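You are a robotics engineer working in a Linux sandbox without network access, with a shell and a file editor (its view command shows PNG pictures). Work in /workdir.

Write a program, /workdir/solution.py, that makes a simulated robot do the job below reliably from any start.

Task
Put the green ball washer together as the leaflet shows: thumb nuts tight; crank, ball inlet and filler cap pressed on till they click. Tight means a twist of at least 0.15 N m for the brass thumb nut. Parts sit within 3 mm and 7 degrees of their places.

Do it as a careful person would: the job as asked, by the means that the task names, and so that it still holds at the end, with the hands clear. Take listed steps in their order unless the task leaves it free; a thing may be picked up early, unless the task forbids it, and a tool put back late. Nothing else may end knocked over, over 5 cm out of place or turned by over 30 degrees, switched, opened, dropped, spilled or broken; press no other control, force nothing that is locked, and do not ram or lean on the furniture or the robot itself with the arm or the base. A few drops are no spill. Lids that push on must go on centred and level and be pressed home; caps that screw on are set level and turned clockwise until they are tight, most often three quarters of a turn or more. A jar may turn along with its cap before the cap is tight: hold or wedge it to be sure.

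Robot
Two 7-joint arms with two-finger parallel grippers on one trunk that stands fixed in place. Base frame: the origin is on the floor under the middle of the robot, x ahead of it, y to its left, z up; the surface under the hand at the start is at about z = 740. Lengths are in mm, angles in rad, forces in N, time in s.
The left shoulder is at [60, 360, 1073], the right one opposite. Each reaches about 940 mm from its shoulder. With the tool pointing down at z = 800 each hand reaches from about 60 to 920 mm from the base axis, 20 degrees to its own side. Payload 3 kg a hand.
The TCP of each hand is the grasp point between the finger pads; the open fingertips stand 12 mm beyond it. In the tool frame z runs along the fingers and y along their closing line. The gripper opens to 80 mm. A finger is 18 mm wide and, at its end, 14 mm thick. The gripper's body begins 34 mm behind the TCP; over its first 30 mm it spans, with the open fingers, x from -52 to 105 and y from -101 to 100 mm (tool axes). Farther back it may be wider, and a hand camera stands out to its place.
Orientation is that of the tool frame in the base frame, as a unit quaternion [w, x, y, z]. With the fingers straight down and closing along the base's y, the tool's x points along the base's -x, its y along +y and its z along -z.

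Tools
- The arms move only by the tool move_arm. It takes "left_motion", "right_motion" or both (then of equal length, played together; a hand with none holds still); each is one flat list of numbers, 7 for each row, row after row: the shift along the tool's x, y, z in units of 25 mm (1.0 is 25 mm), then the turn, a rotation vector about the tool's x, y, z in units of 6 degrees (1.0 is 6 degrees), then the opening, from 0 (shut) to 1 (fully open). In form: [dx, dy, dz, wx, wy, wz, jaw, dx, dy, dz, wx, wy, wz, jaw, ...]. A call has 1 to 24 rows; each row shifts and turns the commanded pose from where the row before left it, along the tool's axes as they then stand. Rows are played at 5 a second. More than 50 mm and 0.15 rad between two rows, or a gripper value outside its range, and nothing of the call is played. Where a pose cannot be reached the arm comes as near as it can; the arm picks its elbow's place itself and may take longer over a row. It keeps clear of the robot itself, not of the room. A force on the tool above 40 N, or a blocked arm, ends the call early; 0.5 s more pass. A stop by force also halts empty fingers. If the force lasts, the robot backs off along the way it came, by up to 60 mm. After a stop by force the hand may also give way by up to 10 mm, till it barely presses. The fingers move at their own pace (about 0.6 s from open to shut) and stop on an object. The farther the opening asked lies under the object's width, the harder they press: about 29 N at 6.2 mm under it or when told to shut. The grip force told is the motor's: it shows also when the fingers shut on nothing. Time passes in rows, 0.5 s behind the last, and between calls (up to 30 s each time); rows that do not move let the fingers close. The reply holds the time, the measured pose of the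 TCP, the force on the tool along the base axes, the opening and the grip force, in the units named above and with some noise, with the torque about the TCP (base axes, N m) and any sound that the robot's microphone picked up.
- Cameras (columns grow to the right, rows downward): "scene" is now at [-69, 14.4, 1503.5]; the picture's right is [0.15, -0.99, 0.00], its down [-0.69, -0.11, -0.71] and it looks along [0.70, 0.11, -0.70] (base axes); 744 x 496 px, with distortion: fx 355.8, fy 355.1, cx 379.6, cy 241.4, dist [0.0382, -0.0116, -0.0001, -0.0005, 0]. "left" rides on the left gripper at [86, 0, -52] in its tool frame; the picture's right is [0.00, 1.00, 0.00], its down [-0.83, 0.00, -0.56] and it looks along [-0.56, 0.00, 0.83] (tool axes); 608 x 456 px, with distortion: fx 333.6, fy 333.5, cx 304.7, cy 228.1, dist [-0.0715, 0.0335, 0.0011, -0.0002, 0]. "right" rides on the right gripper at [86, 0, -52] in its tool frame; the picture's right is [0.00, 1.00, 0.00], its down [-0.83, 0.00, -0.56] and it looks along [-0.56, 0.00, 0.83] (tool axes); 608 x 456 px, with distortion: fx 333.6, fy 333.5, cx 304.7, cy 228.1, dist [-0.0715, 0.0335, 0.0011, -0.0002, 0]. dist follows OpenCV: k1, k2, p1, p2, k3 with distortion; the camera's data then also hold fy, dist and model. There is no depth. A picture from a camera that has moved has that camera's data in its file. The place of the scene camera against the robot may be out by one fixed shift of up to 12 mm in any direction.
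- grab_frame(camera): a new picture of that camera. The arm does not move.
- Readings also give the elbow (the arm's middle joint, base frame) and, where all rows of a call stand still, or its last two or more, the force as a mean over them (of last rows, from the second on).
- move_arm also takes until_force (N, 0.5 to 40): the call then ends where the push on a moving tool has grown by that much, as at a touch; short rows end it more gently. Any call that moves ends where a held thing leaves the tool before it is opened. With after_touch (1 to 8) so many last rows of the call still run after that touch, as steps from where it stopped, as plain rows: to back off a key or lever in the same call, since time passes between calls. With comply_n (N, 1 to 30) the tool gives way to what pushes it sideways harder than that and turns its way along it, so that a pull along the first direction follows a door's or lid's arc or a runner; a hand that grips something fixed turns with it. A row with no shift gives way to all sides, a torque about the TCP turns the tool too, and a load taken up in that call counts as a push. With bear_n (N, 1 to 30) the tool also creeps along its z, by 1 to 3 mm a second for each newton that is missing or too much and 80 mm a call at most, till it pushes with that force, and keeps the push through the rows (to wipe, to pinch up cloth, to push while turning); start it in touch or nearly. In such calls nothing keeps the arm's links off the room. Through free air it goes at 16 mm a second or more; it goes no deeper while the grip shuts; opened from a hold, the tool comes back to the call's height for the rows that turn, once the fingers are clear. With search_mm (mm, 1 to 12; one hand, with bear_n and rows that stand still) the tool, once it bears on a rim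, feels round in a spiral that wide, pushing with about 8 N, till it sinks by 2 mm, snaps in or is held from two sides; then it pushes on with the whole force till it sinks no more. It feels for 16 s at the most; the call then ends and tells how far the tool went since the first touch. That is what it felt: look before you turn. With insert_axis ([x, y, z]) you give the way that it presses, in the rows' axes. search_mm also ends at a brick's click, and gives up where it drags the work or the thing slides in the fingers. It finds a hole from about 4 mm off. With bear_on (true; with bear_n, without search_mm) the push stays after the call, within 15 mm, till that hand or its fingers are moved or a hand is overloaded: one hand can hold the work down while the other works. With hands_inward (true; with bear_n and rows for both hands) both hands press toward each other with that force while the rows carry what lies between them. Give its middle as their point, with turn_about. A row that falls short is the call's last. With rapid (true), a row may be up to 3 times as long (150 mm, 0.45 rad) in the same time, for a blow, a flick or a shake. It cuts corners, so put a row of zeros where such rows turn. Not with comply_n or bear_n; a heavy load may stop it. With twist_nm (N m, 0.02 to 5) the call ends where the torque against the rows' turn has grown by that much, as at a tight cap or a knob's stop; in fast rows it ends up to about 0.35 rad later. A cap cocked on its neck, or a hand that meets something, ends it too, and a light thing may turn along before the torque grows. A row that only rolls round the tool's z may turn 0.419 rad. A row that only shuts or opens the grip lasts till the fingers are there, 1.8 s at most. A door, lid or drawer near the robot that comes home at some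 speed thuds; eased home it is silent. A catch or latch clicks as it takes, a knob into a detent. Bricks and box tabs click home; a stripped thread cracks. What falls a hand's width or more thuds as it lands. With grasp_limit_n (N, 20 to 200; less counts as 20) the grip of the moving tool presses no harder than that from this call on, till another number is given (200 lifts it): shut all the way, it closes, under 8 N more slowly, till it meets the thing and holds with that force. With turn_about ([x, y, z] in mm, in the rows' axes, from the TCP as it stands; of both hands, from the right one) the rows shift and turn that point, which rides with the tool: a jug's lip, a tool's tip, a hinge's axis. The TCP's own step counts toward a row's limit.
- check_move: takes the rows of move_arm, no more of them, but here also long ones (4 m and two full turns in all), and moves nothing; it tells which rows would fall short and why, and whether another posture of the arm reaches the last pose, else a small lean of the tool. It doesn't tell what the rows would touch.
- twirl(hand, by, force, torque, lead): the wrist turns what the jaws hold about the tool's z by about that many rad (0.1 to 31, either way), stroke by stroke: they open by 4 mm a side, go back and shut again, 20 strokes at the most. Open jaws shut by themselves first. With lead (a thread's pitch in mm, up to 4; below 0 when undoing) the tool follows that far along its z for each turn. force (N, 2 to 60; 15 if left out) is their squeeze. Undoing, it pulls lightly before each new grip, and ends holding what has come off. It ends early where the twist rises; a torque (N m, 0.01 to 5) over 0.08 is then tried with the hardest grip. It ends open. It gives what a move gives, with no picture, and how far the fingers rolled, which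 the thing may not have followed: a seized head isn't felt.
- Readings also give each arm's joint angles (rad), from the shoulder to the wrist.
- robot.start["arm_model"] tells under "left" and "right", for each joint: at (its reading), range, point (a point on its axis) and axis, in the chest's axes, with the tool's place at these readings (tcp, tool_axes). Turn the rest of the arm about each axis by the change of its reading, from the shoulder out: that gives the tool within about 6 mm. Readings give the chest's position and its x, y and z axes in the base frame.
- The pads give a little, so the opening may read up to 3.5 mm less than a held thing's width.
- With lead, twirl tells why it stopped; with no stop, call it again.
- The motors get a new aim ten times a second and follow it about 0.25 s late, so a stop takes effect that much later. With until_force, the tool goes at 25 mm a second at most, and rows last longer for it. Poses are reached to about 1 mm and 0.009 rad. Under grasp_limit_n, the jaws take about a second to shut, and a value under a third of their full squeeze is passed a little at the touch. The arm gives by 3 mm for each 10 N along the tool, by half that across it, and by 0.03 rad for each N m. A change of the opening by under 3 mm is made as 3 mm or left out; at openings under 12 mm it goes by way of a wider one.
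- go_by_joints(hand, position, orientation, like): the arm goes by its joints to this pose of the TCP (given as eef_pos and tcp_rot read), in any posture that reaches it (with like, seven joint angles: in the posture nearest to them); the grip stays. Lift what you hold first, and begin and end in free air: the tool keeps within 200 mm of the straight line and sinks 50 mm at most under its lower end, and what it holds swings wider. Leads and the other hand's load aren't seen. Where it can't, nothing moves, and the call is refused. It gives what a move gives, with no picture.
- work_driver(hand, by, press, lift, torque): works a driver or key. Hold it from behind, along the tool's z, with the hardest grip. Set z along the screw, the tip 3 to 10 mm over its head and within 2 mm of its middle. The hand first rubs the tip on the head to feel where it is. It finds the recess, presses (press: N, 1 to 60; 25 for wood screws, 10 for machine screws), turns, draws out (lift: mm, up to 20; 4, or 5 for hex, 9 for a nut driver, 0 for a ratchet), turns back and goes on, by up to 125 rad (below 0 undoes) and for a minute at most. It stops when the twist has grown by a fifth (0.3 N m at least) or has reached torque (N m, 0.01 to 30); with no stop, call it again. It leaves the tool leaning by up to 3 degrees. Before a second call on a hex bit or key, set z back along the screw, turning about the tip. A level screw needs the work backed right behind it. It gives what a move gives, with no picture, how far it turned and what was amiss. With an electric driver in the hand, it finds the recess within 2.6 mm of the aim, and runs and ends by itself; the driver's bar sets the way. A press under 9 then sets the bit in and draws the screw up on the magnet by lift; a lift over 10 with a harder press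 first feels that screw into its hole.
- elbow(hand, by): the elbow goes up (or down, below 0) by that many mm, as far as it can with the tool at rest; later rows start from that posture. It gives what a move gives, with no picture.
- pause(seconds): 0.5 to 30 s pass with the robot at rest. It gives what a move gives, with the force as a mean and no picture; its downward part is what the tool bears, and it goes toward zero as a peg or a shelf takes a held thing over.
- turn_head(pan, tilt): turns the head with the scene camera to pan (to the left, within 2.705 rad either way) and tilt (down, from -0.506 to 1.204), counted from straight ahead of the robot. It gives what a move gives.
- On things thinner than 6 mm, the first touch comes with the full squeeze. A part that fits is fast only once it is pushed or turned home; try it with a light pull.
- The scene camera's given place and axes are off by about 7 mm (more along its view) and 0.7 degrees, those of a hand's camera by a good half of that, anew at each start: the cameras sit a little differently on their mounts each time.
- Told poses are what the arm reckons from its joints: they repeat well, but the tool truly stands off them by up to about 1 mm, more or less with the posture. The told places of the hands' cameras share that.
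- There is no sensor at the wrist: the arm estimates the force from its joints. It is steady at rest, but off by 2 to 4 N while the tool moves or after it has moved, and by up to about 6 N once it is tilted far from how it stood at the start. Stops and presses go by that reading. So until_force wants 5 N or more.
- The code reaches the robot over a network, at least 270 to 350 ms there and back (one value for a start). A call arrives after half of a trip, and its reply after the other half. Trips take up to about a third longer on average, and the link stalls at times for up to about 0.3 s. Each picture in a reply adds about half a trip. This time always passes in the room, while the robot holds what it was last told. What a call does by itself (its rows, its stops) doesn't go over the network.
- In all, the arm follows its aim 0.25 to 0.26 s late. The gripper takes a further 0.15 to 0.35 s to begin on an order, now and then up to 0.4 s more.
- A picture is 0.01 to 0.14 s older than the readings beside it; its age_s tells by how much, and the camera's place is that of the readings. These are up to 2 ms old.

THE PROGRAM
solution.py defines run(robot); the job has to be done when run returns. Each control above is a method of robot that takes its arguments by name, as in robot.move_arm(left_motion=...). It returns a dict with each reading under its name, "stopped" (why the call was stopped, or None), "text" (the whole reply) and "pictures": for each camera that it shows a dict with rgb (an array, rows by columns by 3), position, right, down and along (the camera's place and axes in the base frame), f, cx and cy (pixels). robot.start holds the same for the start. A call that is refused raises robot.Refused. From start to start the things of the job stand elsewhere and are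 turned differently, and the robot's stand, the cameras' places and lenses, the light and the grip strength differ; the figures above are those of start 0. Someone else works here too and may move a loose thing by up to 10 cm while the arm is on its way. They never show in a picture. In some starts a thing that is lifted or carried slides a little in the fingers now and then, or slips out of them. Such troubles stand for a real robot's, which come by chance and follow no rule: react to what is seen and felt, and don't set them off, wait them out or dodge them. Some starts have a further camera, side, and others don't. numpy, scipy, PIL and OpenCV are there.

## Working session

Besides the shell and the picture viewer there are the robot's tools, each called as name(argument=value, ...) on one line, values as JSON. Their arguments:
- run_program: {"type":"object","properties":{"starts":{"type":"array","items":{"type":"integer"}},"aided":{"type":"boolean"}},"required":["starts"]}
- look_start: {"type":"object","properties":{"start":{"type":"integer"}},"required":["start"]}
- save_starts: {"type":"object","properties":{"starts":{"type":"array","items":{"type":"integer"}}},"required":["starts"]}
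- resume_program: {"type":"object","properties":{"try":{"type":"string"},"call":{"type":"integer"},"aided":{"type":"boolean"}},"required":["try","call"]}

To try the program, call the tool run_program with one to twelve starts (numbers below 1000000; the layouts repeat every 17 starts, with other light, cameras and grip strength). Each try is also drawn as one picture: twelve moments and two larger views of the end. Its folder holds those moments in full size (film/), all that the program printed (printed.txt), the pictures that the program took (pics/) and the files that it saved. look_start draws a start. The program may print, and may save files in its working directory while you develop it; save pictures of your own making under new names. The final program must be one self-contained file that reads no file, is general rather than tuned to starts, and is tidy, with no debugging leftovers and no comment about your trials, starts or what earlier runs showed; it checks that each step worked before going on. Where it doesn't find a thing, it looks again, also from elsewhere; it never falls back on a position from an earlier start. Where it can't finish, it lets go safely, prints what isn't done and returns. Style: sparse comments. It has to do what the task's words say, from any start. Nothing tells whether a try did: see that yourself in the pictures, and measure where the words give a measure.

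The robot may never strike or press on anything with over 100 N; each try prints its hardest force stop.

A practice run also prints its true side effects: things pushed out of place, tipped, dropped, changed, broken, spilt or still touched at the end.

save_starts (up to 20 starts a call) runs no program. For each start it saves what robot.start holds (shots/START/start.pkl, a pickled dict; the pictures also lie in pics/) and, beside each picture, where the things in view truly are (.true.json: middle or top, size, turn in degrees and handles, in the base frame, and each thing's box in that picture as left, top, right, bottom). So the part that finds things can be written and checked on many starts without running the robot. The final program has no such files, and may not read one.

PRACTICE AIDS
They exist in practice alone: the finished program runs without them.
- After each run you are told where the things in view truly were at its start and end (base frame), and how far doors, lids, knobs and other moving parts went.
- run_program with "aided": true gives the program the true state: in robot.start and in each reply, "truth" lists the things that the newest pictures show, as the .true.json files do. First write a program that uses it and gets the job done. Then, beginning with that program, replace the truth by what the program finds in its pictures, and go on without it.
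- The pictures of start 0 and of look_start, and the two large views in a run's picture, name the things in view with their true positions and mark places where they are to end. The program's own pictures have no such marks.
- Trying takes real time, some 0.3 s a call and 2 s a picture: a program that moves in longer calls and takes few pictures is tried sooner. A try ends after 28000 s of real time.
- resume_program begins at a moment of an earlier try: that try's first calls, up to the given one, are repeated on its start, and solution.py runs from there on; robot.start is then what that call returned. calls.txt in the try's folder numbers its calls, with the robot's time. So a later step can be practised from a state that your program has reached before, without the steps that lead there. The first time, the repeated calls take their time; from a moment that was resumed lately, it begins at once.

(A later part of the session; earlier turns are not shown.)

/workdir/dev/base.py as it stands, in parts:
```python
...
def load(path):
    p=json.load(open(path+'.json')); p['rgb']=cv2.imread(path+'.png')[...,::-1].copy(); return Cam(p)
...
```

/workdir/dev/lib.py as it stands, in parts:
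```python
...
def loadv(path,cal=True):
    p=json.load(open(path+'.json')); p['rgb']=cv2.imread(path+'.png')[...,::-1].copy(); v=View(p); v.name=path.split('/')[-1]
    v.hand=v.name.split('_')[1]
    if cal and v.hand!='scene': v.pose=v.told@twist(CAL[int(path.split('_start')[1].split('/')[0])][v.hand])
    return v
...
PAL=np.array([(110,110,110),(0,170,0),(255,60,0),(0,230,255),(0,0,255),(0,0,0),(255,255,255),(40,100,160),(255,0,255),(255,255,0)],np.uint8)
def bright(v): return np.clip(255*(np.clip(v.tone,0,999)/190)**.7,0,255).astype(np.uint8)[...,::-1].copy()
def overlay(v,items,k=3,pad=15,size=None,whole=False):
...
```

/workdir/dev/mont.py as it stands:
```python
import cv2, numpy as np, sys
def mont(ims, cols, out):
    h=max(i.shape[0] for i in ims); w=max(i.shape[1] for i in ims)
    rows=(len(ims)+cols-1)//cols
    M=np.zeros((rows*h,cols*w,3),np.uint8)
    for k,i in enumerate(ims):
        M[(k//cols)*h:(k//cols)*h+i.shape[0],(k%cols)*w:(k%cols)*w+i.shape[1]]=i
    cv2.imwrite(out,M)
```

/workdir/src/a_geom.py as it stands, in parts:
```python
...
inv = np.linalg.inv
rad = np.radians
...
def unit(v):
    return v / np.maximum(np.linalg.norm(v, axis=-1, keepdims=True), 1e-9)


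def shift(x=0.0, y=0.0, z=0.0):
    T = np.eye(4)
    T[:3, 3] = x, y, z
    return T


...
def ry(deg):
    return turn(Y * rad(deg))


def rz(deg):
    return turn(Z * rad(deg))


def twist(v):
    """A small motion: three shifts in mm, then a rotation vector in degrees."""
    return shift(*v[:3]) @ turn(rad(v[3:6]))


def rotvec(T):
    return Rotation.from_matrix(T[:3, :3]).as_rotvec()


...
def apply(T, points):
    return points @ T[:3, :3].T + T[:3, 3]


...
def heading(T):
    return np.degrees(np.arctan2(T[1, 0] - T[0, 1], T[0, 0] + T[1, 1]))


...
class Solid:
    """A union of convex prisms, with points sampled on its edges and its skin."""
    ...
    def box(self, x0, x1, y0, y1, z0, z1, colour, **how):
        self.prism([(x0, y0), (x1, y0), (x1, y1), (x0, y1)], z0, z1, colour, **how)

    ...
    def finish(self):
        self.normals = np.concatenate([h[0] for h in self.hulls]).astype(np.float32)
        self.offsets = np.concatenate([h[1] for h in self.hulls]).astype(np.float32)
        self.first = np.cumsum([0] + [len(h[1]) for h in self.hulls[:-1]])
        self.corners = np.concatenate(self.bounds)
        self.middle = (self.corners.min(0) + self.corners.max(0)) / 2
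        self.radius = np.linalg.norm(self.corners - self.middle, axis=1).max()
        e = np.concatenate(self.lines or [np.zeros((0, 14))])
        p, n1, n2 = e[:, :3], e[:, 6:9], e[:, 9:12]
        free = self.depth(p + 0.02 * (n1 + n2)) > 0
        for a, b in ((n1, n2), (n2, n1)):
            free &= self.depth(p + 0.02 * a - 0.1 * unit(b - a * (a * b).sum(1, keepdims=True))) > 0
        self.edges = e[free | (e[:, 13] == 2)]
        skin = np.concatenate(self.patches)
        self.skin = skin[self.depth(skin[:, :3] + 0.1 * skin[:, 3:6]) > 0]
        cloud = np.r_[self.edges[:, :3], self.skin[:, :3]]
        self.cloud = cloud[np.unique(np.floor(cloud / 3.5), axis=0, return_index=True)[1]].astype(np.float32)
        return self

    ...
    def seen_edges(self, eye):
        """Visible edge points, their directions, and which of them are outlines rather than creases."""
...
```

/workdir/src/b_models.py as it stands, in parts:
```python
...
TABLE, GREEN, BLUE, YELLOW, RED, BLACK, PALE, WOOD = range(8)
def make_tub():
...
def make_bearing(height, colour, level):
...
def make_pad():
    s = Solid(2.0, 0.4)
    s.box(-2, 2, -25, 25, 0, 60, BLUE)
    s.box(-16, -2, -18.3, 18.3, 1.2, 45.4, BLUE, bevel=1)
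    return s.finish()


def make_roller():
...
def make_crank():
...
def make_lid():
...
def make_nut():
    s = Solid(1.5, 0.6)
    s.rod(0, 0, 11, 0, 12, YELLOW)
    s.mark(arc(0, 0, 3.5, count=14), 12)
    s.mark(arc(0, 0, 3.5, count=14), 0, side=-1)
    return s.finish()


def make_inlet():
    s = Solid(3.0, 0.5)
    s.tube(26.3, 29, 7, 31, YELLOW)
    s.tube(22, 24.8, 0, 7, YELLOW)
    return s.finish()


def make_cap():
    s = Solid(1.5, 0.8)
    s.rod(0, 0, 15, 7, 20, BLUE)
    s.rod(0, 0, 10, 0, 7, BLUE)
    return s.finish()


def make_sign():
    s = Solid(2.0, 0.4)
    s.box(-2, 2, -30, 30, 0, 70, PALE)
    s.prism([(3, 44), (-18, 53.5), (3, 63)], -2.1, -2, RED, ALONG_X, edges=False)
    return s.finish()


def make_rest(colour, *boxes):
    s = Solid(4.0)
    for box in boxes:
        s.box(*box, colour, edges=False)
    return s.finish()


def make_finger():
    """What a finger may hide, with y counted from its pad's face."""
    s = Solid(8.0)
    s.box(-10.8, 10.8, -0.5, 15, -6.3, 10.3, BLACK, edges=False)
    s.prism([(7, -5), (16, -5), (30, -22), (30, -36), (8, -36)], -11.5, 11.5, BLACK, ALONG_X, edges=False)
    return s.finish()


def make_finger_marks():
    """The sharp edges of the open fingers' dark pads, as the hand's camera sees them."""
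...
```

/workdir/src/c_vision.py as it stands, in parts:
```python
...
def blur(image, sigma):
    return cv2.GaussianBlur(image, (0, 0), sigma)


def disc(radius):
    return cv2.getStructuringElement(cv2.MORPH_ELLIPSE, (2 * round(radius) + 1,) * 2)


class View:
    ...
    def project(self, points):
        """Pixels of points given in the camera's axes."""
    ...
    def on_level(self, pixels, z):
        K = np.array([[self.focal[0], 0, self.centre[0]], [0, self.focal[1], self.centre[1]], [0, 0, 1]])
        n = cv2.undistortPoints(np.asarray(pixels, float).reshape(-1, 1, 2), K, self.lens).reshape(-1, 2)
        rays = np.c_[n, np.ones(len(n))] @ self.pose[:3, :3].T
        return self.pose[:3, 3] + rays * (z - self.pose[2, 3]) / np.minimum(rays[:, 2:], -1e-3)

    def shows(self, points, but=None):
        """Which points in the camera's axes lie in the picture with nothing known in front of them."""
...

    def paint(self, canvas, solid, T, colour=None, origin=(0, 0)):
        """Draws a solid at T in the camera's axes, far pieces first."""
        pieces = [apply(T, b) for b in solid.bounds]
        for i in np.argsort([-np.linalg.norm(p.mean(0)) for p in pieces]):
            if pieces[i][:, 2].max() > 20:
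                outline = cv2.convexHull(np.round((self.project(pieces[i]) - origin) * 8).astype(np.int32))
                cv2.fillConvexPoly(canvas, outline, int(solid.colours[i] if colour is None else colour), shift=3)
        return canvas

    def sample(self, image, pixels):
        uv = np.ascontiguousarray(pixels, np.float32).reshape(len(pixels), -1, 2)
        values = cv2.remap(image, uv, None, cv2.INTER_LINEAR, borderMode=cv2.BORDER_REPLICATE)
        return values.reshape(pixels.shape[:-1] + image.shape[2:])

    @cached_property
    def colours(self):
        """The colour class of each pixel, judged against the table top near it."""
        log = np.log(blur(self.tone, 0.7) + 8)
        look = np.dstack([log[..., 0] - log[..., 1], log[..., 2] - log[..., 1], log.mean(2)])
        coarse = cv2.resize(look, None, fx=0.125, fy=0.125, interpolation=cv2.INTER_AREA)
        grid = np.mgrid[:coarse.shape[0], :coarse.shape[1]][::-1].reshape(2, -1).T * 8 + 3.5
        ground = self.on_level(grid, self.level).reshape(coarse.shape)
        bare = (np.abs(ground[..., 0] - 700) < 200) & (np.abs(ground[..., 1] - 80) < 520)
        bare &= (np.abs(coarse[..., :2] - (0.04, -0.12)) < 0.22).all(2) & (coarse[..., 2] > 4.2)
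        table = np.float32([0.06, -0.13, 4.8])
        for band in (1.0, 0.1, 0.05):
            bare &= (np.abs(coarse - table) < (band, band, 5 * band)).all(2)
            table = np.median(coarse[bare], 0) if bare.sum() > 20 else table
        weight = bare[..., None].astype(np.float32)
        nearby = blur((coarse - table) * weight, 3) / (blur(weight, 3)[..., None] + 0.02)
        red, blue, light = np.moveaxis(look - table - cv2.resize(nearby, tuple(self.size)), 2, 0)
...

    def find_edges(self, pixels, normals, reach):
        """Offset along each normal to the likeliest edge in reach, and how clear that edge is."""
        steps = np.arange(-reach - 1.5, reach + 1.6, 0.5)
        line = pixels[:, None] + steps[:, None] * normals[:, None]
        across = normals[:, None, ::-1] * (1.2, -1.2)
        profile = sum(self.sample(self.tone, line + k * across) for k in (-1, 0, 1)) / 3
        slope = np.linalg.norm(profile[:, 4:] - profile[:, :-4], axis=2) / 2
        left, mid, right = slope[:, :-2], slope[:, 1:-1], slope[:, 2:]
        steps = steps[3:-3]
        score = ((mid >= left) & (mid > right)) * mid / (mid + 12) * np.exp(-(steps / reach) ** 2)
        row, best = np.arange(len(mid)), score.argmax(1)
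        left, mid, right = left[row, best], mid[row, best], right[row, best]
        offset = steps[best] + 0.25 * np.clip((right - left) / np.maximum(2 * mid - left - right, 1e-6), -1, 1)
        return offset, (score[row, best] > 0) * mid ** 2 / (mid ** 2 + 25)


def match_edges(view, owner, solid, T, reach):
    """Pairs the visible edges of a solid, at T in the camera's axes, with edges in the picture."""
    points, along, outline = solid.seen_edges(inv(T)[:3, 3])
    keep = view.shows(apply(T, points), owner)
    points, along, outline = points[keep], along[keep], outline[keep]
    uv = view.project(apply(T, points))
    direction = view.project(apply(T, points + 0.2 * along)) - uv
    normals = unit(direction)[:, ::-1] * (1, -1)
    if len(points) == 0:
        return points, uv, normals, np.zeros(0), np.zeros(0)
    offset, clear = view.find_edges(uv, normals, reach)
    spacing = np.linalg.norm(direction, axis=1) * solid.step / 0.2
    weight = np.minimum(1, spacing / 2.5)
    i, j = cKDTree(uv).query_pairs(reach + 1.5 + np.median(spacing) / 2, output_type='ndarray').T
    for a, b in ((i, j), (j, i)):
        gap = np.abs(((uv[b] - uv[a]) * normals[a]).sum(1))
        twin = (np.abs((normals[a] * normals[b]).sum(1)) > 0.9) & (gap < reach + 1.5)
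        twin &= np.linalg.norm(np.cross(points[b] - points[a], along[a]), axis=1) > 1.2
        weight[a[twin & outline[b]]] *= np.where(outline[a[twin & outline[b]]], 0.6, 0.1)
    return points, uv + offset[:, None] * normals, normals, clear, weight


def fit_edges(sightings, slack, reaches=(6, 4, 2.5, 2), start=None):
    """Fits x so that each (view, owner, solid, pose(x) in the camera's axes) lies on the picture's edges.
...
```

View /workdir/v/a.png

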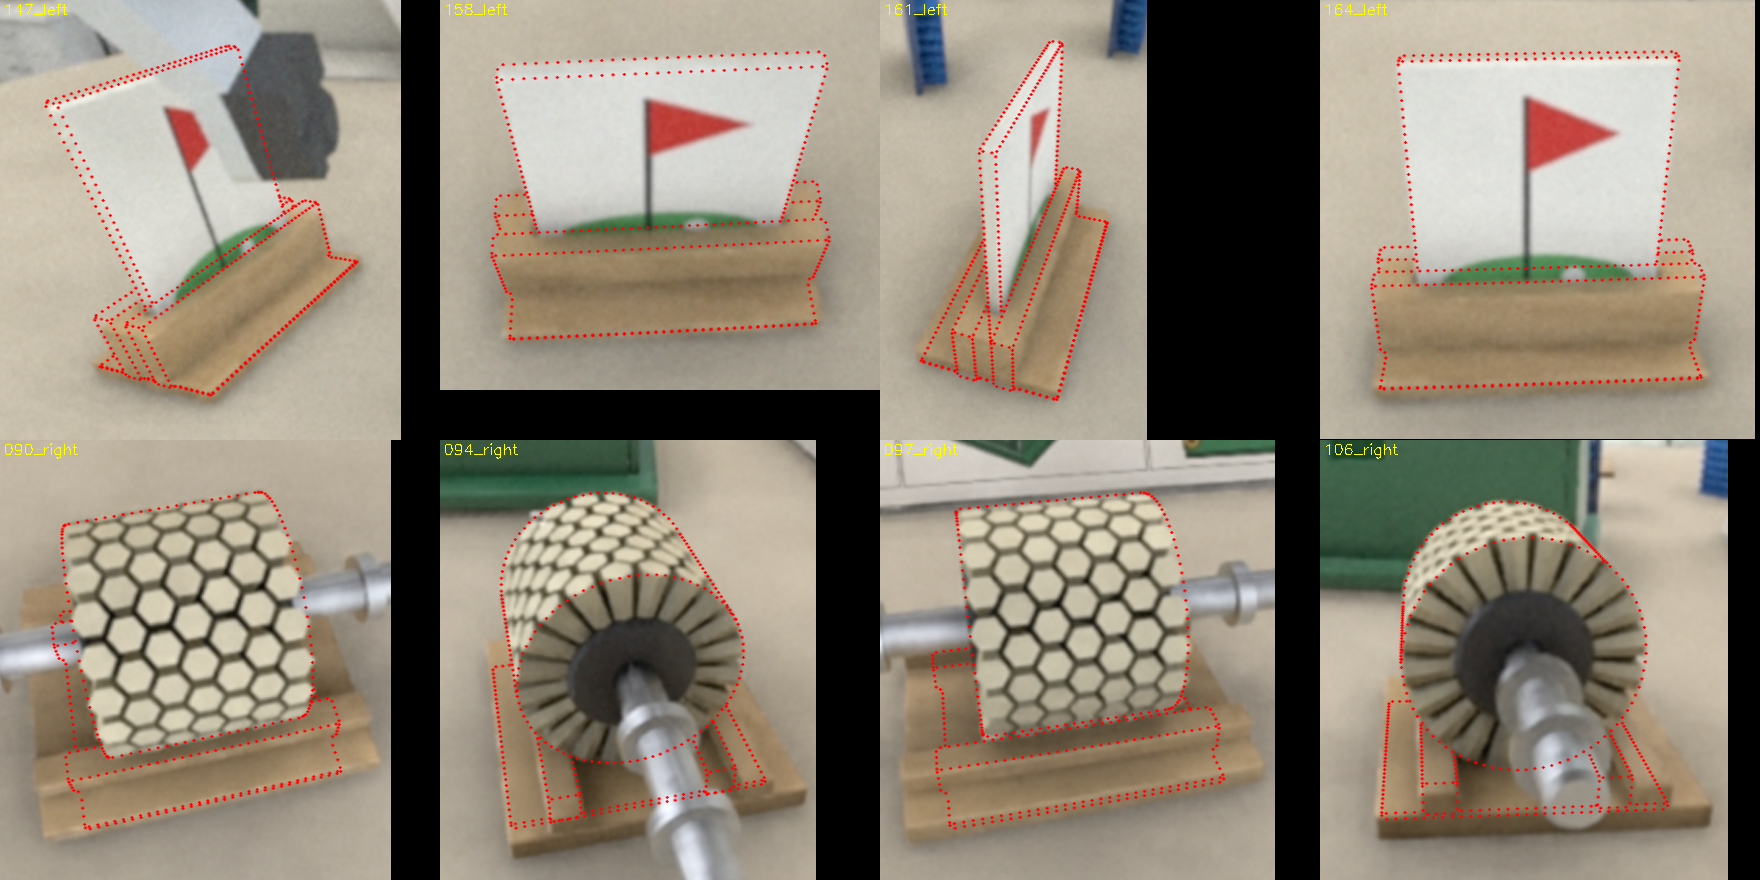

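```bash
cd /workdir; export OMP_NUM_THREADS=1 OPENBLAS_NUM_THREADS=1; python3 - <<'E'
s=open('src/c_vision.py').read()
a=s.index("    def paint("); b=s.index("    def sample(")
s=s[:a]+'''    def paint(self, canvas, solid, T, colour=None, origin=(0, 0), zoom=1.0):
        """Draws a solid at T in the camera's axes, far pieces first."""
        points = apply(T, solid.corners)
        uv = np.round((self.project(points) - origin) * zoom * 8).astype(np.int32)
        pieces = zip(np.split(points, solid.cuts), np.split(uv, solid.cuts), solid.colours)
        for piece, corners, own in sorted(pieces, key=lambda p: -np.linalg.norm(p[0], axis=1).min()):
            if piece[:, 2].max() > 20:
                cv2.fillConvexPoly(canvas, cv2.convexHull(corners), own if colour is None else colour, shift=3)
        return canvas

'''+s[b:]
open('src/c_vision.py','w').write(s)
s=open('src/a_geom.py').read()
s=s.replace("        self.middle = (self.corners","        self.cuts = np.cumsum([len(b) for b in self.bounds])[:-1]\n        self.middle = (self.corners")
open('src/a_geom.py','w').write(s)
s=open('src/b_models.py').read()
s=s.replace('''def make_finger():''','''def make_leaflet(height):
    s = Solid(12.0)
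    s.box(0, 4, -218, 218, 0, height, PALE, T=ry(28), edges=False)
    return s.finish()


def make_finger():''')
open('src/b_models.py','w').write(s)
E
cat > src/d_kit.py <<'E'
# ---------------------------------------------------------------- the kit

class Kind:
    """A sort of part: its shape, the colour it is sought by, and how it may lie on the table.

    stands are (pose on the table, span of headings that look different, what it rests in).
    """

    def __init__(self, name, solid, count=0, key=None, stands=()):
        self.name, self.solid, self.count, self.key, self.stands = name, solid, count, key, stands


class Thing:
    def __init__(self, kind, pose, state):
        self.kind, self.pose, self.state = kind, pose, state
        self.rest = None
        self.doubted = False
        self.range = np.inf

    @property
    def middle(self):
        return apply(self.pose, self.kind.solid.middle)


CRADLE = Kind('cradle', make_rest(WOOD, (-33, 33, -41, 41, 0, 5), (15, 23, -41, 41, 5, 11), (-23, -15, -41, 41, 5, 11)))
STAND = Kind('stand', make_rest(WOOD, (-20, 20, -40, 40, 0, 5), (2.5, 9, -40, 40, 5, 22), (-9, -2.5, -40, 40, 5, 22)))
UPRIGHT = np.eye(4)
TUB = Kind('tub', make_tub(), 1, GREEN, [(UPRIGHT, 360, None)])
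LEAFLET = Kind('leaflet', make_leaflet(310))
PAD = Kind('brush pad', make_pad(), 2, BLUE, [(UPRIGHT, 360, None)])
LOWER = Kind('lower bearing', make_bearing(16, PALE, lambda z: 16 - z), 2, PALE, [(UPRIGHT, 180, None)])
UPPER = Kind('upper bearing', make_bearing(31, BLACK, lambda z: z), 2, BLACK, [(UPRIGHT, 180, None)])
ROLLER = Kind('roller', make_roller(), 1, PALE, [(shift(z=32), 360, CRADLE)])
CRANK = Kind('crank', make_crank(), 1, RED, [(shift(z=10) @ ry(-90), 360, None)])
LID = Kind('lid', make_lid(), 1, GREEN, [(UPRIGHT, 360, None)])
NUT = Kind('thumb nut', make_nut(), 4, YELLOW, [(UPRIGHT, 0, None)])
INLET = Kind('ball inlet', make_inlet(), 1, YELLOW, [(UPRIGHT, 0, None)])
CAP = Kind('filler cap', make_cap(), 1, BLUE, [(UPRIGHT, 0, None)])
SIGN = Kind('sign', make_sign(), 1, WOOD, [(shift(z=5), 360, STAND)])
PARTS = (LID, ROLLER, SIGN, CRANK, INLET, PAD, CAP, NUT, UPPER, LOWER)
FINGER, FINGER_MARKS = make_finger(), make_finger_marks()


E
cat > src/e_find.py <<'E'
# ---------------------------------------------------------------- finding things

def slide_template(view, pieces, masks, box):
    """Slides the picture of (solid, pose) pieces over a box of pixels.

    masks[c] tells how well each pixel suits colour c, masks[TABLE] how well it suits the surround.
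    Returns the best score and the shift in pixels that gives it.
    """
    local = [(solid, view.local(T)) for solid, T in pieces]
    uv = np.concatenate([view.project(apply(T, solid.corners)) for solid, T in local])
    scale = view.focal[0] / max(apply(local[-1][1], local[-1][0].middle)[2], 30)
    zoom = min(1.0, 70 / np.ptp(uv, axis=0).max())
    rim = max(2.0, 3 * scale * zoom)
    origin = np.floor(uv.min(0) - (rim + 2) / zoom)
    width, height = np.ceil((uv.max(0) - origin) * zoom + rim + 3).astype(int)
    drawn = np.zeros((height, width), np.uint8)
    for solid, T in local:
        view.paint(drawn, solid, T, origin=origin, zoom=zoom)
    body = (drawn > 0).astype(np.uint8)
    ring = cv2.dilate(body, disc(rim)) - body
    low, high = np.floor(np.multiply(box, zoom)).astype(int)
    warp = np.c_[np.eye(2) / zoom, origin + low / zoom]
    total = 0
    for colour in np.unique(drawn):
        shape = ring / max(ring.sum(), 1) if colour == TABLE else (drawn == colour) / body.sum()
        crop = cv2.warpAffine(masks[colour], warp, tuple(high - low + (width, height)),
                              flags=cv2.INTER_LINEAR | cv2.WARP_INVERSE_MAP, borderValue=0.4 * (colour != TABLE))
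        total = total + cv2.matchTemplate(crop, shape.astype(np.float32), cv2.TM_CCORR)
    _, best, _, at = cv2.minMaxLoc(total)
    return best, (at + low) / zoom


def slide_pose(view, pieces, T, masks, box):
    """The score and the pose of the best match near T, for pieces given relative to T."""
    score, pixels = slide_template(view, [(solid, T @ P) for solid, P in pieces], masks, box)
    middle = apply(T @ pieces[-1][1], pieces[-1][0].middle)
    return score, shift(*view.on_level(view.pixels(middle) + pixels, middle[2])[0] - middle) @ T


def blobs(mask, least):
    count, _, stats, centres = cv2.connectedComponentsWithStats(mask.astype(np.uint8))
    return [(centres[i], stats[i]) for i in np.argsort(-stats[:, 4]) if i and stats[i, 4] >= least]


class Sight:
    """What a view holds beyond the things that are already accounted for."""

    def __init__(self, view, known):
        self.view = view
        self.drawn = np.zeros(view.size[::-1], np.uint8)
        self.covered = np.zeros_like(self.drawn)
        for owner, solid, T in view.blockers:
            if not isinstance(owner, Thing):
                view.paint(self.covered, solid, T, 1)
        for thing in known:
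            self.account(thing)

    def account(self, thing):
        self.view.paint(self.drawn, thing.kind.solid, self.view.local(thing.pose))

    def spare(self, colour):
        """Pixels of a colour that no known thing explains."""
        own = self.drawn > 0 if colour in (PALE, BLACK) else self.drawn == colour
        taken = cv2.dilate(own.astype(np.uint8) | self.covered, disc(2))
        return (self.view.colours == colour) & (taken == 0)

    def masks(self, kind):
        classes = self.view.colours
        unsure = 0.45 * ((self.covered > 0) | (self.drawn > 0) & (classes != TABLE))
        masks = {}
        for colour in {*kind.solid.colours, WOOD}:
            suits = self.spare(colour) + 0.6 * (colour == PALE) * self.spare(BLACK)
            masks[colour] = np.maximum(suits, unsure).astype(np.float32)
        spill = self.spare(kind.key)
        if kind.key == PALE:
            spill = cv2.morphologyEx(spill.astype(np.uint8), cv2.MORPH_OPEN, disc(2))
        masks[TABLE] = -spill.astype(np.float32)
        return masks


def settle(view, owner, solid, T, spins=True, reaches=(5, 3, 2.5, 2)):
    """Fits a thing that lies on the table; returns its pose and the share of its edges found."""
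    middle = apply(T, solid.middle)

    def pose(x):
        return shift(*middle) @ shift(x[0], x[1]) @ rz(x[2]) @ shift(*-middle) @ T

    slack = (6, 6, 12 if spins else 0.01)
    x, (share,) = fit_edges([(view, owner, solid, lambda x: view.local(pose(x)))], slack, reaches)
    return pose(x), share


def spot(sight, kind, allowed):
    """The best match for a kind of part among what a sight leaves unexplained: score, pose and rest."""
    view, solid = sight.view, kind.solid
    scale = view.focal[0] / (view.pose[2, 3] - view.level)
    seeds = cv2.morphologyEx(sight.spare(kind.key).astype(np.uint8), cv2.MORPH_OPEN, disc(max(1, 1.6 * scale)))
    masks, found = None, []
    for centre, (left, top, width, height, area) in blobs(seeds, 25)[:8]:
        for stand, span, rest in kind.stands:
            middle = apply(stand, solid.middle)
            at = view.on_level(centre, view.level + middle[2])[0]
            extent = 2 * solid.radius * view.focal[0] / np.linalg.norm(at - view.pose[:3, 3])
            if not allowed(at, 40) or not 0.02 < area / extent ** 2 < 4:
                continue
            masks = masks or sight.masks(kind)
            pieces = [(rest.solid, np.eye(4))] * bool(rest) + [(solid, stand)]
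            reach = np.array([width, height]) / 2 + extent * (0.4 if kind in (CRANK, SIGN) else 0.15)
            tries = [slide_pose(view, pieces, shift(*at[:2], view.level) @ rz(yaw) @ shift(*-middle[:2]), masks, (-reach, reach))
                     for yaw in np.arange(0, span + 0.1, 15)[:24 if span > 180 else 12]]
            for score, T in sorted(tries, key=lambda t: -t[0])[:4]:
                if score < 0.3 or score < max(t[0] for t in tries) - 0.12:
                    break
                near = [slide_pose(view, pieces, T @ rz(yaw), masks, ((-5, -5), (6, 6))) for yaw in ((-5, 0, 5) if span else (0,))]
                T, share = settle(view, None, solid, max(near, key=lambda t: t[0])[1] @ stand, span > 0)
                base = T @ inv(stand)
                score = slide_pose(view, pieces, base, masks, ((0, 0), (0, 0)))[0]
                if allowed(apply(T, solid.middle), 0):
                    found.append((score + share, T, rest and Thing(rest, base, 'fixed'), score, share))
    return max(found, key=lambda f: f[0], default=(0, None, None, 0, 0))


E
cat > dev/truth.py <<'E'
NAMES={'blue brush pad':PAD,'white lower bearing':LOWER,'black upper bearing':UPPER,'cream brush roller':ROLLER,'green washer lid':LID,'white flag sign':SIGN,'red-handled crank':CRANK,'brass thumb nut':NUT,'yellow ball inlet':INLET,'blue filler cap':CAP}
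def truth_of(st):
    out={}
    for f in glob.glob(f'/workdir/shots/{st}/pics/*.true.json'):
        for t in json.load(open(f))['things']:
            if t['name'] in NAMES: out[tuple(t['centre'])]=(NAMES[t['name']],np.array(t['centre']),t['yaw']+(0 if NAMES[t['name']] in (ROLLER,CRANK) else 90))
    return list(out.values())
def fingers(v,o=80.1):
    M=np.eye(4); M[:3,:3]=np.array([[0,1,0],[-.827,0,-.562],[-.562,0,.827]]).T; M[:3,3]=86.3,0,-51.6
    C=inv(M@inv(v.told)@v.pose)
    return [('hand',FINGER,C@F@shift(y=o/2)) for F in (np.eye(4),rz(180))]
E
cat > dev/t.py <<'E'
exec(open('/workdir/dev/lib.py').read()); exec(open('/workdir/dev/truth.py').read())
ims=[]
for st in map(int,sys.argv[1:]):
  tr=truth_of(st)
  for c in ('right','left'):
    v=loadv(f'/workdir/shots/{st}/pics/000_{c}',False); v.blockers=fingers(v); t0=time.time()
    tub=Thing(TUB,shift(720,150 if st in (7,9,12,14) else 50,740),'fixed')
    x,sh=fit_edges([(v,None,TUB.solid,lambda x:inv(v.told@twist(x))@tub.pose)],(4,4,4,.5,.5,.5),(12,8,5,3,2)); v.pose=v.told@twist(x)
    v.blockers=fingers(v)+[(tub,TUB.solid,v.local(tub.pose))]
    S=Sight(v,[tub]); out=[]; items=[]
    for k in PARTS:
        for i in range(k.count+1):
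            sc,T,rest,a,b=spot(S,k,lambda p,m:500-m<p[0]<925+m and -400<p[1]<600)
            if T is None: break
            th=Thing(k,T,'loose'); e=min([(np.linalg.norm((th.middle-p)[:2]),y) for kk,p,y in tr if kk is k],default=(999,0))
            dy=0 if k.stands[0][1]==0 else (heading(T@inv(k.stands[0][0]))-e[1]+k.stands[0][1]/2)%k.stands[0][1]-k.stands[0][1]/2
            out.append(f"{k.name[:5]} {a:.2f}+{b:.2f} {e[0]:.0f}/{dy:.0f}"+('!!' if e[0]>12 or abs(dy)>8 else ''))
            if sc<0.9: break
            for q in (th,rest):
                if q: S.account(q); v.blockers.append((q,q.kind.solid,v.local(q.pose))); items.append((q.kind.solid,v.blockers[-1][2]))
    print(st,c,f'{time.time()-t0:.1f}s tub {sh[0]:.2f}',' | '.join(out))
E
python3 dev/t.py 0 1 2 3 7 13
```

```text
Traceback (most recent call last):
  File "/workdir/dev/t.py", line 13, in <module>
    sc,T,rest,a,b=spot(S,k,lambda p,m:500-m<p[0]<925+m and -400<p[1]<600)
                  ~~~~^^^^^^^^^^^^^^^^^^^^^^^^^^^^^^^^^^^^^^^^^^^^^^^^^^^
  File "/workdir/src/e_find.py", line 107, in spot
    pieces = [(rest.solid, np.eye(4))] * bool(rest) + [(solid, stand)]
               ^^^^^^^^^^
AttributeError: 'NoneType' object has no attribute 'solid'
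```

```bash
cd /workdir; export OMP_NUM_THREADS=1 OPENBLAS_NUM_THREADS=1; sed -i 's/pieces = \[(rest.solid, np.eye(4))\] \* bool(rest) + \[(solid, stand)\]/pieces = ([(rest.solid, np.eye(4))] if rest else []) + [(solid, stand)]/' src/e_find.py; python3 dev/t.py 0 1 2 3 7 13
```

```text
0 right 1.5s tub 0.87 rolle 0.83+0.77 0/0 | rolle 0.36+0.54 353/-48!! | crank 0.84+0.74 1/1 | ball  0.43+0.16 381/0!! | brush 0.69+0.77 2/-2 | brush 0.57+0.86 2/-176!! | thumb 0.76+0.94 0/0 | thumb 0.75+0.93 1/0 | thumb 0.73+0.95 1/0 | thumb 0.72+0.94 0/0 | thumb 0.52+0.00 227/0!! | upper 0.86+0.86 0/0 | upper 0.88+0.81 1/0 | lower 0.74+0.75 1/-0 | lower 0.65+0.71 1/1
0 left 1.4s tub 0.70 lid 0.86+0.87 1/0 | rolle 0.54+0.55 5/5 | rolle 0.62+0.32 563/-38!! | ball  0.84+0.77 2/0 | ball  0.47+0.14 432/0!! | brush 0.72+0.66 2/4 | brush 0.70+0.66 2/4 | brush 0.36+0.41 239/90!! | fille 0.74+0.93 1/0 | lower 0.38+0.29 464/-50!!
1 right 2.3s tub 0.83 lid 0.56+0.94 1/-0 | rolle 0.74+0.82 1/-1 | rolle 0.31+0.34 358/-120!! | crank 0.83+0.66 0/1 | ball  0.41+0.25 361/0!! | brush 0.64+0.84 4/-3 | brush 0.77+0.67 1/-6 | thumb 0.70+0.94 0/0 | thumb 0.65+0.90 1/0 | thumb 0.63+0.91 0/0 | thumb 0.59+0.92 1/0 | thumb 0.50+0.00 298/0!! | upper 0.75+0.86 1/-1 | upper 0.76+0.83 0/-0 | upper 0.38+0.55 563/-11!! | lower 0.81+0.92 1/-1 | lower 0.41+0.70 3/10!! | lower 0.39+0.89 1/-1
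1 left 1.3s tub 0.77 lid 0.86+0.95 1/-0 | rolle 0.63+0.25 655/50!! | sign 0.74+0.74 3/180!! | ball  0.81+0.75 1/0 | ball  0.44+0.30 373/0!! | brush 0.78+0.69 2/9!! | brush 0.76+0.68 3/0 | brush 0.36+0.32 184/-106!! | fille 0.73+0.93 2/0 | thumb 0.53+0.00 186/0!! | upper 0.49+0.27 644/75!! | lower 0.26+0.39 268/-66!!
2 right 1.9s tub 0.81 rolle 0.81+0.69 1/1 | rolle 0.50+0.39 392/151!! | crank 0.86+0.80 1/0 | ball  0.43+0.09 370/0!! | brush 0.63+0.86 1/-1 | brush 0.47+0.66 55/159!! | thumb 0.70+0.94 1/0 | thumb 0.70+0.90 1/0 | thumb 0.68+0.90 0/0 | thumb 0.68+0.91 1/0 | upper 0.81+0.93 0/-0 | upper 0.84+0.84 2/1 | upper 0.35+0.57 119/-60!! | lower 0.74+0.87 2/-1 | lower 0.86+0.71 1/0 | lower 0.46+0.10 365/-34!!
2 left 1.5s tub 0.74 lid 0.87+0.91 1/0 | rolle 0.67+0.37 633/-45!! | rolle 0.53+0.43 232/-120!! | sign 0.46+0.71 2/178!! | ball  0.79+0.81 1/0 | ball  0.47+0.12 422/0!! | brush 0.70+0.95 2/-0 | brush 0.71+0.91 2/-1 | brush 0.39+0.30 184/116!! | fille 0.76+0.91 2/0 | upper 0.55+0.71 1/-1
3 right 1.2s tub 0.84 rolle 0.83+0.69 0/1 | rolle 0.38+0.44 278/82!! | crank 0.80+0.89 1/0 | ball  0.46+0.15 330/0!! | thumb 0.75+0.93 1/0 | thumb 0.76+0.87 1/0 | thumb 0.72+0.88 1/0 | thumb 0.71+0.87 0/0 | thumb 0.66+0.00 221/0!! | upper 0.86+0.87 1/0 | upper 0.84+0.81 0/-1 | lower 0.88+0.87 1/-0 | lower 0.78+0.95 1/-1 | lower 0.43+0.24 278/-16!!
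3 left 2.9s tub 0.80 lid 0.87+0.89 1/0 | rolle 0.79+0.77 2/0 | rolle 0.52+0.37 121/35!! | sign 0.60+0.82 2/-1 | crank 0.63+0.78 2/0 | crank 0.50+0.00 557/-2!! | ball  0.78+0.79 2/0 | ball  0.52+0.54 358/0!! | brush 0.82+0.91 1/0 | brush 0.86+0.85 1/-1 | brush 0.35+0.29 96/105!! | fille 0.76+0.78 3/0 | thumb 0.64+0.64 1/0 | thumb 0.71+0.00 106/0!! | upper 0.50+0.81 2/-1 | lower 0.73+0.73 1/-9!! | lower 0.42+0.51 140/82!! | lower 0.48+0.42 169/-11!!
7 right 1.7s tub 0.76 rolle 0.68+0.81 1/-0 | crank 0.74+0.70 1/1 | ball  0.47+0.34 291/0!! | thumb 0.61+0.94 1/0 | thumb 0.61+0.89 1/0 | thumb 0.58+0.89 2/0 | thumb 0.60+0.86 1/0 | upper 0.76+0.87 1/-1 | upper 0.79+0.78 1/-1 | lower 0.67+0.69 1/-1 | lower 0.57+0.67 2/9!! | lower 0.45+0.49 115/-90!!
7 left 2.5s tub 0.75 lid 0.86+0.93 1/-0 | rolle 0.48+0.69 3/-2 | rolle 0.41+0.26 205/27!! | sign 0.60+0.82 3/-1 | crank 0.59+0.67 1/0 | ball  0.85+0.70 2/0 | ball  0.40+0.35 330/0!! | brush 0.72+0.65 2/10!! | brush 0.69+0.67 2/-2 | brush 0.44+0.36 117/-69!! | fille 0.70+0.86 2/0 | thumb 0.52+0.00 234/0!! | upper 0.39+0.34 613/55!! | lower 0.52+0.64 1/-1 | lower 0.40+0.63 452/-29!! | lower 0.46+0.44 211/-73!!
13 right 1.1s tub 0.82 lid 0.44+0.26 33/151!! | rolle 0.78+0.79 1/1 | crank 0.78+0.68 1/1 | ball  0.43+0.18 353/0!! | brush 0.63+0.80 6/-4 | brush 0.61+0.82 6/-1 | thumb 0.71+0.94 1/0 | thumb 0.66+0.90 1/0 | thumb 0.61+0.91 1/0 | thumb 0.61+0.90 1/0 | thumb 0.54+0.00 274/0!! | upper 0.85+0.79 1/-0 | upper 0.79+0.78 0/0
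13 left 2.4s tub 0.80 lid 0.88+0.91 1/-0 | rolle 0.63+0.74 0/1 | rolle 0.66+0.42 592/-53!! | crank 0.62+0.68 2/0 | ball  0.86+0.70 3/0 | ball  0.51+0.55 414/0!! | brush 0.67+0.71 1/-3 | brush 0.68+0.84 13/177!! | brush 0.30+0.36 111/118!! | fille 0.64+0.88 1/0 | thumb 0.49+0.87 2/0 | thumb 0.41+0.71 2/0 | thumb 0.72+0.00 203/0!! | upper 0.81+0.80 1/-2 | lower 0.48+0.65 3/6 | lower 0.60+0.51 6/-5 | lower 0.46+0.52 545/-45!!
```

```bash
cd /workdir; export OMP_NUM_THREADS=1 OPENBLAS_NUM_THREADS=1; cat > dev/t2.py <<'E'
exec(open('/workdir/dev/lib.py').read()); exec(open('/workdir/dev/truth.py').read())
ims=[]
for st,c,k in ((1,'left',PAD),(7,'left',PAD),(13,'left',PAD),(0,'left',PAD),(1,'right',LOWER),(7,'right',LOWER)):
    v=loadv(f'/workdir/shots/{st}/pics/000_{c}',False); v.blockers=fingers(v); t0=time.time()
    tub=Thing(TUB,shift(720,150 if st in (7,9,12,14) else 50,740),'fixed')
    x,sh=fit_edges([(v,None,TUB.solid,lambda x:inv(v.told@twist(x))@tub.pose)],(4,4,4,.5,.5,.5),(12,8,5,3,2)); v.pose=v.told@twist(x)
    v.blockers=fingers(v)+[(tub,TUB.solid,v.local(tub.pose))]
    S=Sight(v,[tub])
    for i in range(2):
        sc,T,rest,a,b=spot(S,k,lambda p,m:500-m<p[0]<925+m and -400<p[1]<600)
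        ims.append(overlay(v,[(k.solid,v.local(T))],size=400)); th=Thing(k,T,''); S.account(th)
mont(ims,4,'/workdir/v/a.png')
E
python3 dev/t2.py
```

```text
(no output)
```

View /workdir/v/a.png

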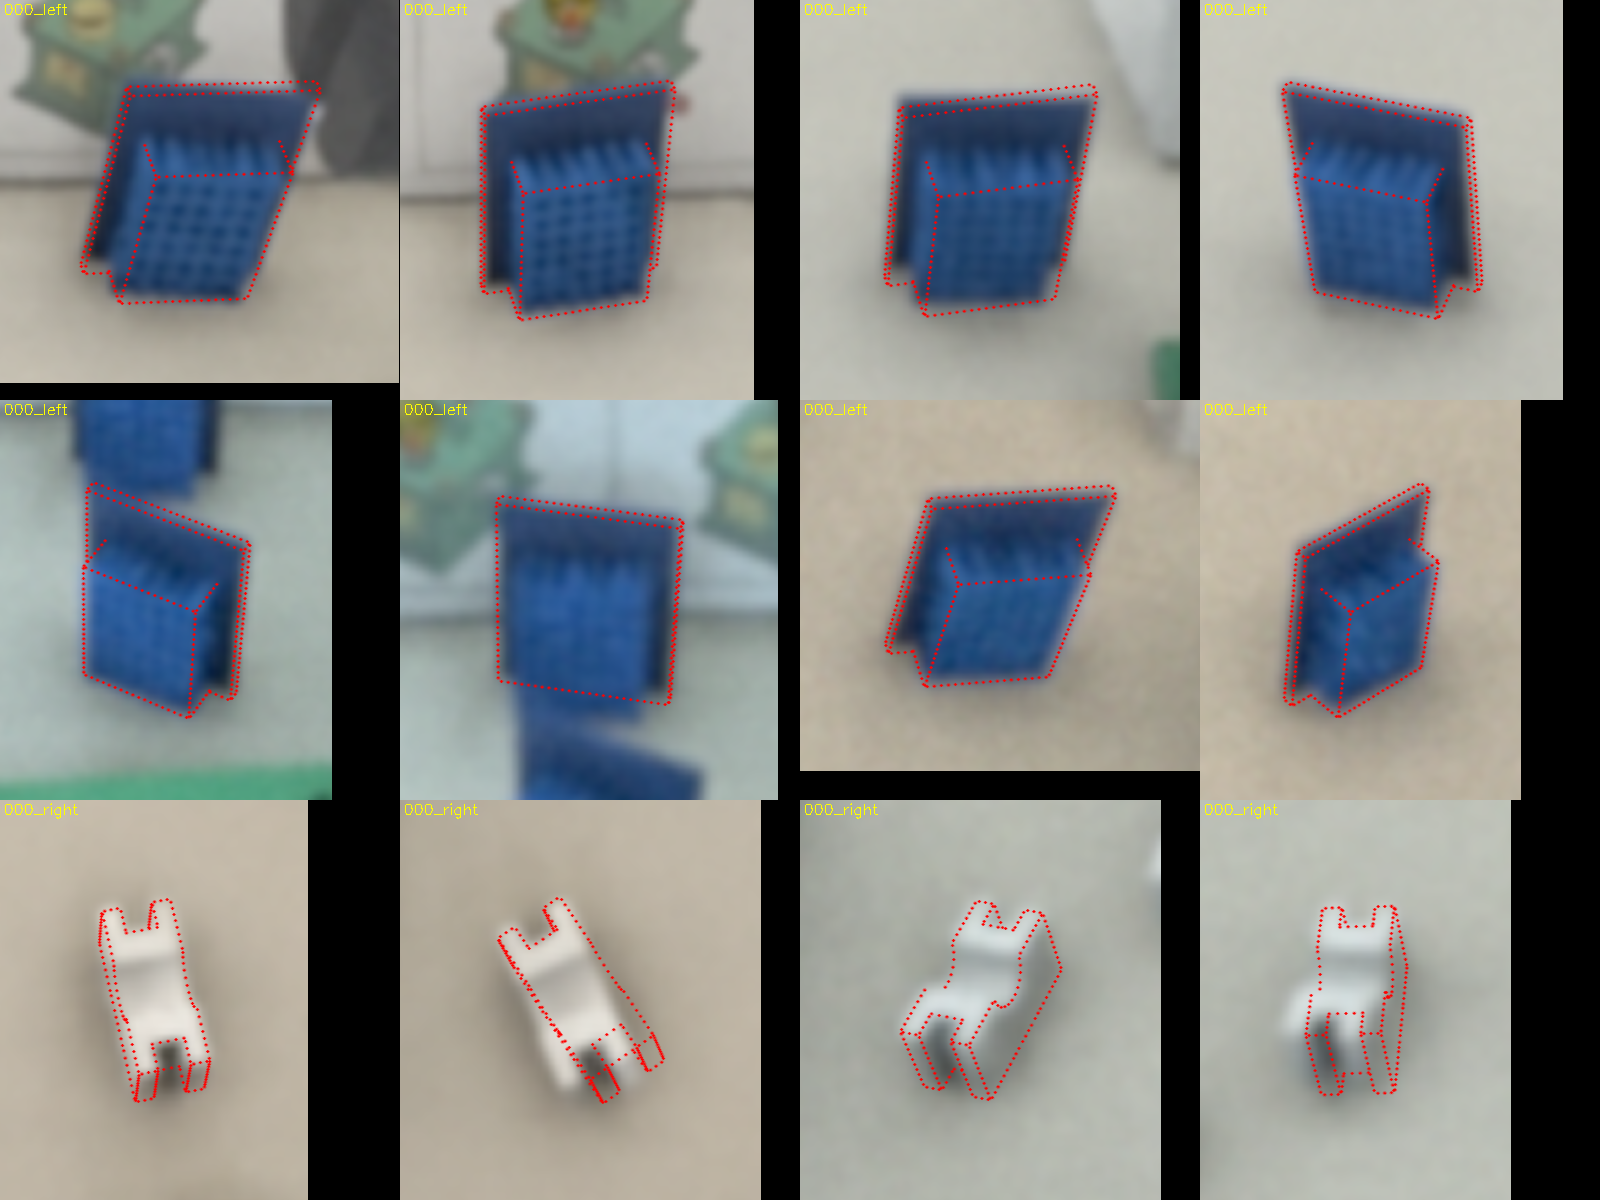

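```bash
cd /workdir; export OMP_NUM_THREADS=1 OPENBLAS_NUM_THREADS=1; python3 - <<'E'
s=open('src/c_vision.py').read()
s=s.replace('''    def find_edges(self''','''    @cached_property
    def grain(self):
        """The direction of the edge at each pixel as a doubled angle, its length telling how clear it is."""
        down, right = np.gradient(blur(self.tone, 0.5), axis=(0, 1))
        xx, yy, xy = (right * right).sum(2), (down * down).sum(2), (right * down).sum(2)
        power = xx + yy
        return np.dstack([xx - yy, 2 * xy]) / (power + 4 * np.sqrt(power) + 6)[..., None]

    def find_edges(self''')
s=s.replace('''def match_edges(''','''def best_of(view, owner, solid, poses):
    """Which of many like poses, in the camera's axes, lays the solid's edges best along the picture's."""
    T = poses[len(poses) // 2]
    points, along, outline = solid.seen_edges(inv(T)[:3, 3])
    keep = np.flatnonzero(view.shows(apply(T, points), owner))
    if len(keep) < 8:
        return len(poses) // 2
    keep = keep[np.linspace(0, len(keep) - 1, min(len(keep), 130)).astype(int)]
    uv, ahead = (view.project(p @ poses[:, :3, :3].transpose(0, 2, 1) + poses[:, None, :3, 3])
                 for p in (points[keep], points[keep] + 0.2 * along[keep]))
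    x, y = np.moveaxis(unit(ahead - uv), 2, 0)
    grain = view.sample(view.grain, uv)
    return np.argmax((grain[..., 0] * (y * y - x * x) - grain[..., 1] * 2 * x * y) @ np.where(outline[keep], 1, 0.5))


def match_edges(''')
open('src/c_vision.py','w').write(s)
s=open('src/a_geom.py').read()
s=s.replace('''def rotvec(T):''','''def twists(*axes):
    """All small motions made of the values given for each of the six numbers, and their matrices."""
    v = np.stack(np.meshgrid(*axes, indexing='ij'), -1).reshape(-1, 6).astype(float)
    T = np.tile(np.eye(4), (len(v), 1, 1))
    T[:, :3, :3], T[:, :3, 3] = Rotation.from_rotvec(rad(v[:, 3:])).as_matrix(), v[:, :3]
    return v, T


def spread(most, step):
    return np.arange(-round(most / step), round(most / step) + 1) * step


def rotvec(T):''')
open('src/a_geom.py','w').write(s)
s=open('src/e_find.py').read()
a=s.index("def settle("); b=s.index("def spot(")
s=s[:a]+'''def settle(view, owner, solid, T, spins=True, reach=4.0):
    """Fits a thing that lies on the table; returns its pose and the share of its edges found."""
    middle = shift(*apply(T, solid.middle))
    before, after = view.local(middle), inv(middle) @ T
    step = max(0.6, 1.2 * before[2, 3] / view.focal[0], reach / 7)
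    swing = np.degrees(step / solid.radius)
    _, moves = twists(spread(reach, step), spread(reach, step), 0, 0, 0, spread(5 * swing * spins, swing))
    middle = middle @ moves[best_of(view, owner, solid, before @ moves @ after)]

    def pose(x):
        return middle @ shift(x[0], x[1]) @ rz(x[2]) @ after

    slack = (4, 4, 8 if spins else 0.01)
    x, (share,) = fit_edges([(view, owner, solid, lambda x: view.local(pose(x)))], slack, (3, 2, 2))
    return pose(x), share


'''+s[b:]
s=s.replace('''    for colour in np.unique(drawn):
        shape = ring / max(ring.sum(), 1) if colour == TABLE else (drawn == colour) / body.sum()
''','''    areas = np.bincount(drawn.ravel())
    shares = np.sqrt(areas) / np.sqrt(areas[1:]).sum()
    for colour in np.flatnonzero(areas):
        shape = ring / max(ring.sum(), 1) if colour == TABLE else (drawn == colour) * shares[colour] / areas[colour]
''')
s=s.replace("blobs(seeds, 25)[:8]","blobs(seeds, 25)")
s=s.replace("disc(max(1, 1.6 * scale))","disc(max(1, 1.4 * scale))")
s=s.replace('''                near = [slide_pose(view, pieces, T @ rz(yaw), masks, ((-5, -5), (6, 6))) for yaw in ((-5, 0, 5) if span else (0,))]
                T, share = settle(view, None, solid, max(near, key=lambda t: t[0])[1] @ stand, span > 0)
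''','''                T = slide_pose(view, pieces, T, masks, ((-6, -6), (6, 6)))[1]
                T, share = settle(view, None, solid, T @ stand, span > 0)
''')
s+='''def find_tub(view):
    """The tub in a view from afar, told from the lid by its yellow label."""
    masks = {c: (view.colours == c).astype(np.float32) for c in (GREEN, YELLOW)}
    masks[PALE], masks[TABLE] = np.full_like(masks[GREEN], 0.5), -masks[GREEN]
    pieces, found = [(TUB.solid, np.eye(4))], []
    for centre, _ in blobs(view.colours == YELLOW, 40)[:6]:
        label = view.on_level(centre, view.level + 60)[0]
        if within_reach(label):
            reach = 25 * view.focal / np.linalg.norm(label - view.pose[:3, 3])
            found += [slide_pose(view, pieces, shift(*label[:2], view.level) @ rz(yaw) @ shift(90), masks, (-reach, reach))
                      for yaw in spread(48, 4)]
    score, T = max(found, key=lambda f: f[0], default=(0, None))
    return T if score > 0.55 else None


def find_leaflet(view, tub):
    """The leaflet's lower edge, where the bare table ends behind the tub."""
    sight = Sight(view, [tub])
    bare = (view.colours == TABLE).astype(np.float32)
    masks = {PALE: np.where(sight.drawn > 0, 0.5, 1 - bare).astype(np.float32)}
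    masks[TABLE] = 0.5 - masks[PALE]
    pieces, T = [(make_leaflet(110), np.eye(4))], tub.pose @ shift(220)
    for box, yaws in (((110, 30), spread(20, 5)), ((8, 6), spread(4, 1))):
        T = max((slide_pose(view, pieces, T @ rz(yaw), masks, (np.negative(box), box)) for yaw in yaws), key=lambda f: f[0])[1]
    return T


def within_reach(point, margin=0):
    return 400 - margin < point[0] < 980 + margin and -620 - margin < point[1] < 720 + margin


'''
open('src/e_find.py','w').write(s)
E
cat > dev/t2.py <<'E'
exec(open('/workdir/dev/lib.py').read()); exec(open('/workdir/dev/truth.py').read())
ims=[]; L={}
for st in range(17):
    v=loadv(f'/workdir/shots/{st}/pics/000_scene',False); t0=time.time()
    T=find_tub(v); tub=Thing(TUB,T,'fixed'); F=find_leaflet(v,tub)
    L[st]=shift(*(np.array([720,150 if st in (7,9,12,14) else 50,740])-T[:3,3]))@F
    print(st,T[:2,3],heading(T).round(),L[st][:2,3],heading(F).round(),round(time.time()-t0,1))
    i=bright(v); i=cv2.addWeighted(i,.6,PAL[v.colours],.4,0)
    for s,P in ((TUB.solid,T),(LEAFLET.solid,F)):
        m=v.paint(np.zeros(i.shape[:2],np.uint8),s,v.local(P),1); cv2.drawContours(i,cv2.findContours(m,0,1)[0],-1,(0,0,255),1)
    ims.append(i[80:330,200:580])
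pickle.dump(L,open('/workdir/dev/leaflets.pkl','wb'))
mont(ims,5,'/workdir/v/a.png')
E
python3 dev/t2.py
```

```text
0 [732.83  59.87] 0.0 [925.91 -76.19] 4.0 0.1
1 [710.56  45.65] 0.0 [1197.35 -389.81] 6.0 0.1
2 [732.76  44.38] 0.0 [918.79 -27.57] -1.0 0.2
3 [726.66  41.31] 0.0 [930.62  12.21] -12.0 0.1
4 [736.79  49.8 ] 0.0 [909.77 116.33] 12.0 0.1
5 [738.06  39.79] 0.0 [948.21 -58.28] -2.0 0.1
6 [723.24  53.82] 0.0 [939.56 -76.64] 0.0 0.1
7 [726.4  164.03] 0.0 [ 940.88 -166.51] 6.0 0.1
8 [720.62  56.56] 0.0 [ 849.69 -213.48] -4.0 0.1
9 [738.91 145.81] 0.0 [814.31 -95.56] 0.0 0.1
10 [700.81  49.84] 0.0 [922.98 -81.06] -2.0 0.1
11 [717.33  66.44] 4.0 [913.26   7.01] 8.0 0.1
12 [713.91 128.1 ] 0.0 [940.07 150.05] 1.0 0.2
13 [696.8   57.23] 0.0 [913.56 104.58] -1.0 0.2
14 [703.63 152.44] 0.0 [934.88 213.68] 14.0 0.1
15 [740.47  42.26] 0.0 [1100.66 -343.13] 0.0 0.1
16 [734.81  38.15] 0.0 [955.16  -0.17] 7.0 0.1
```

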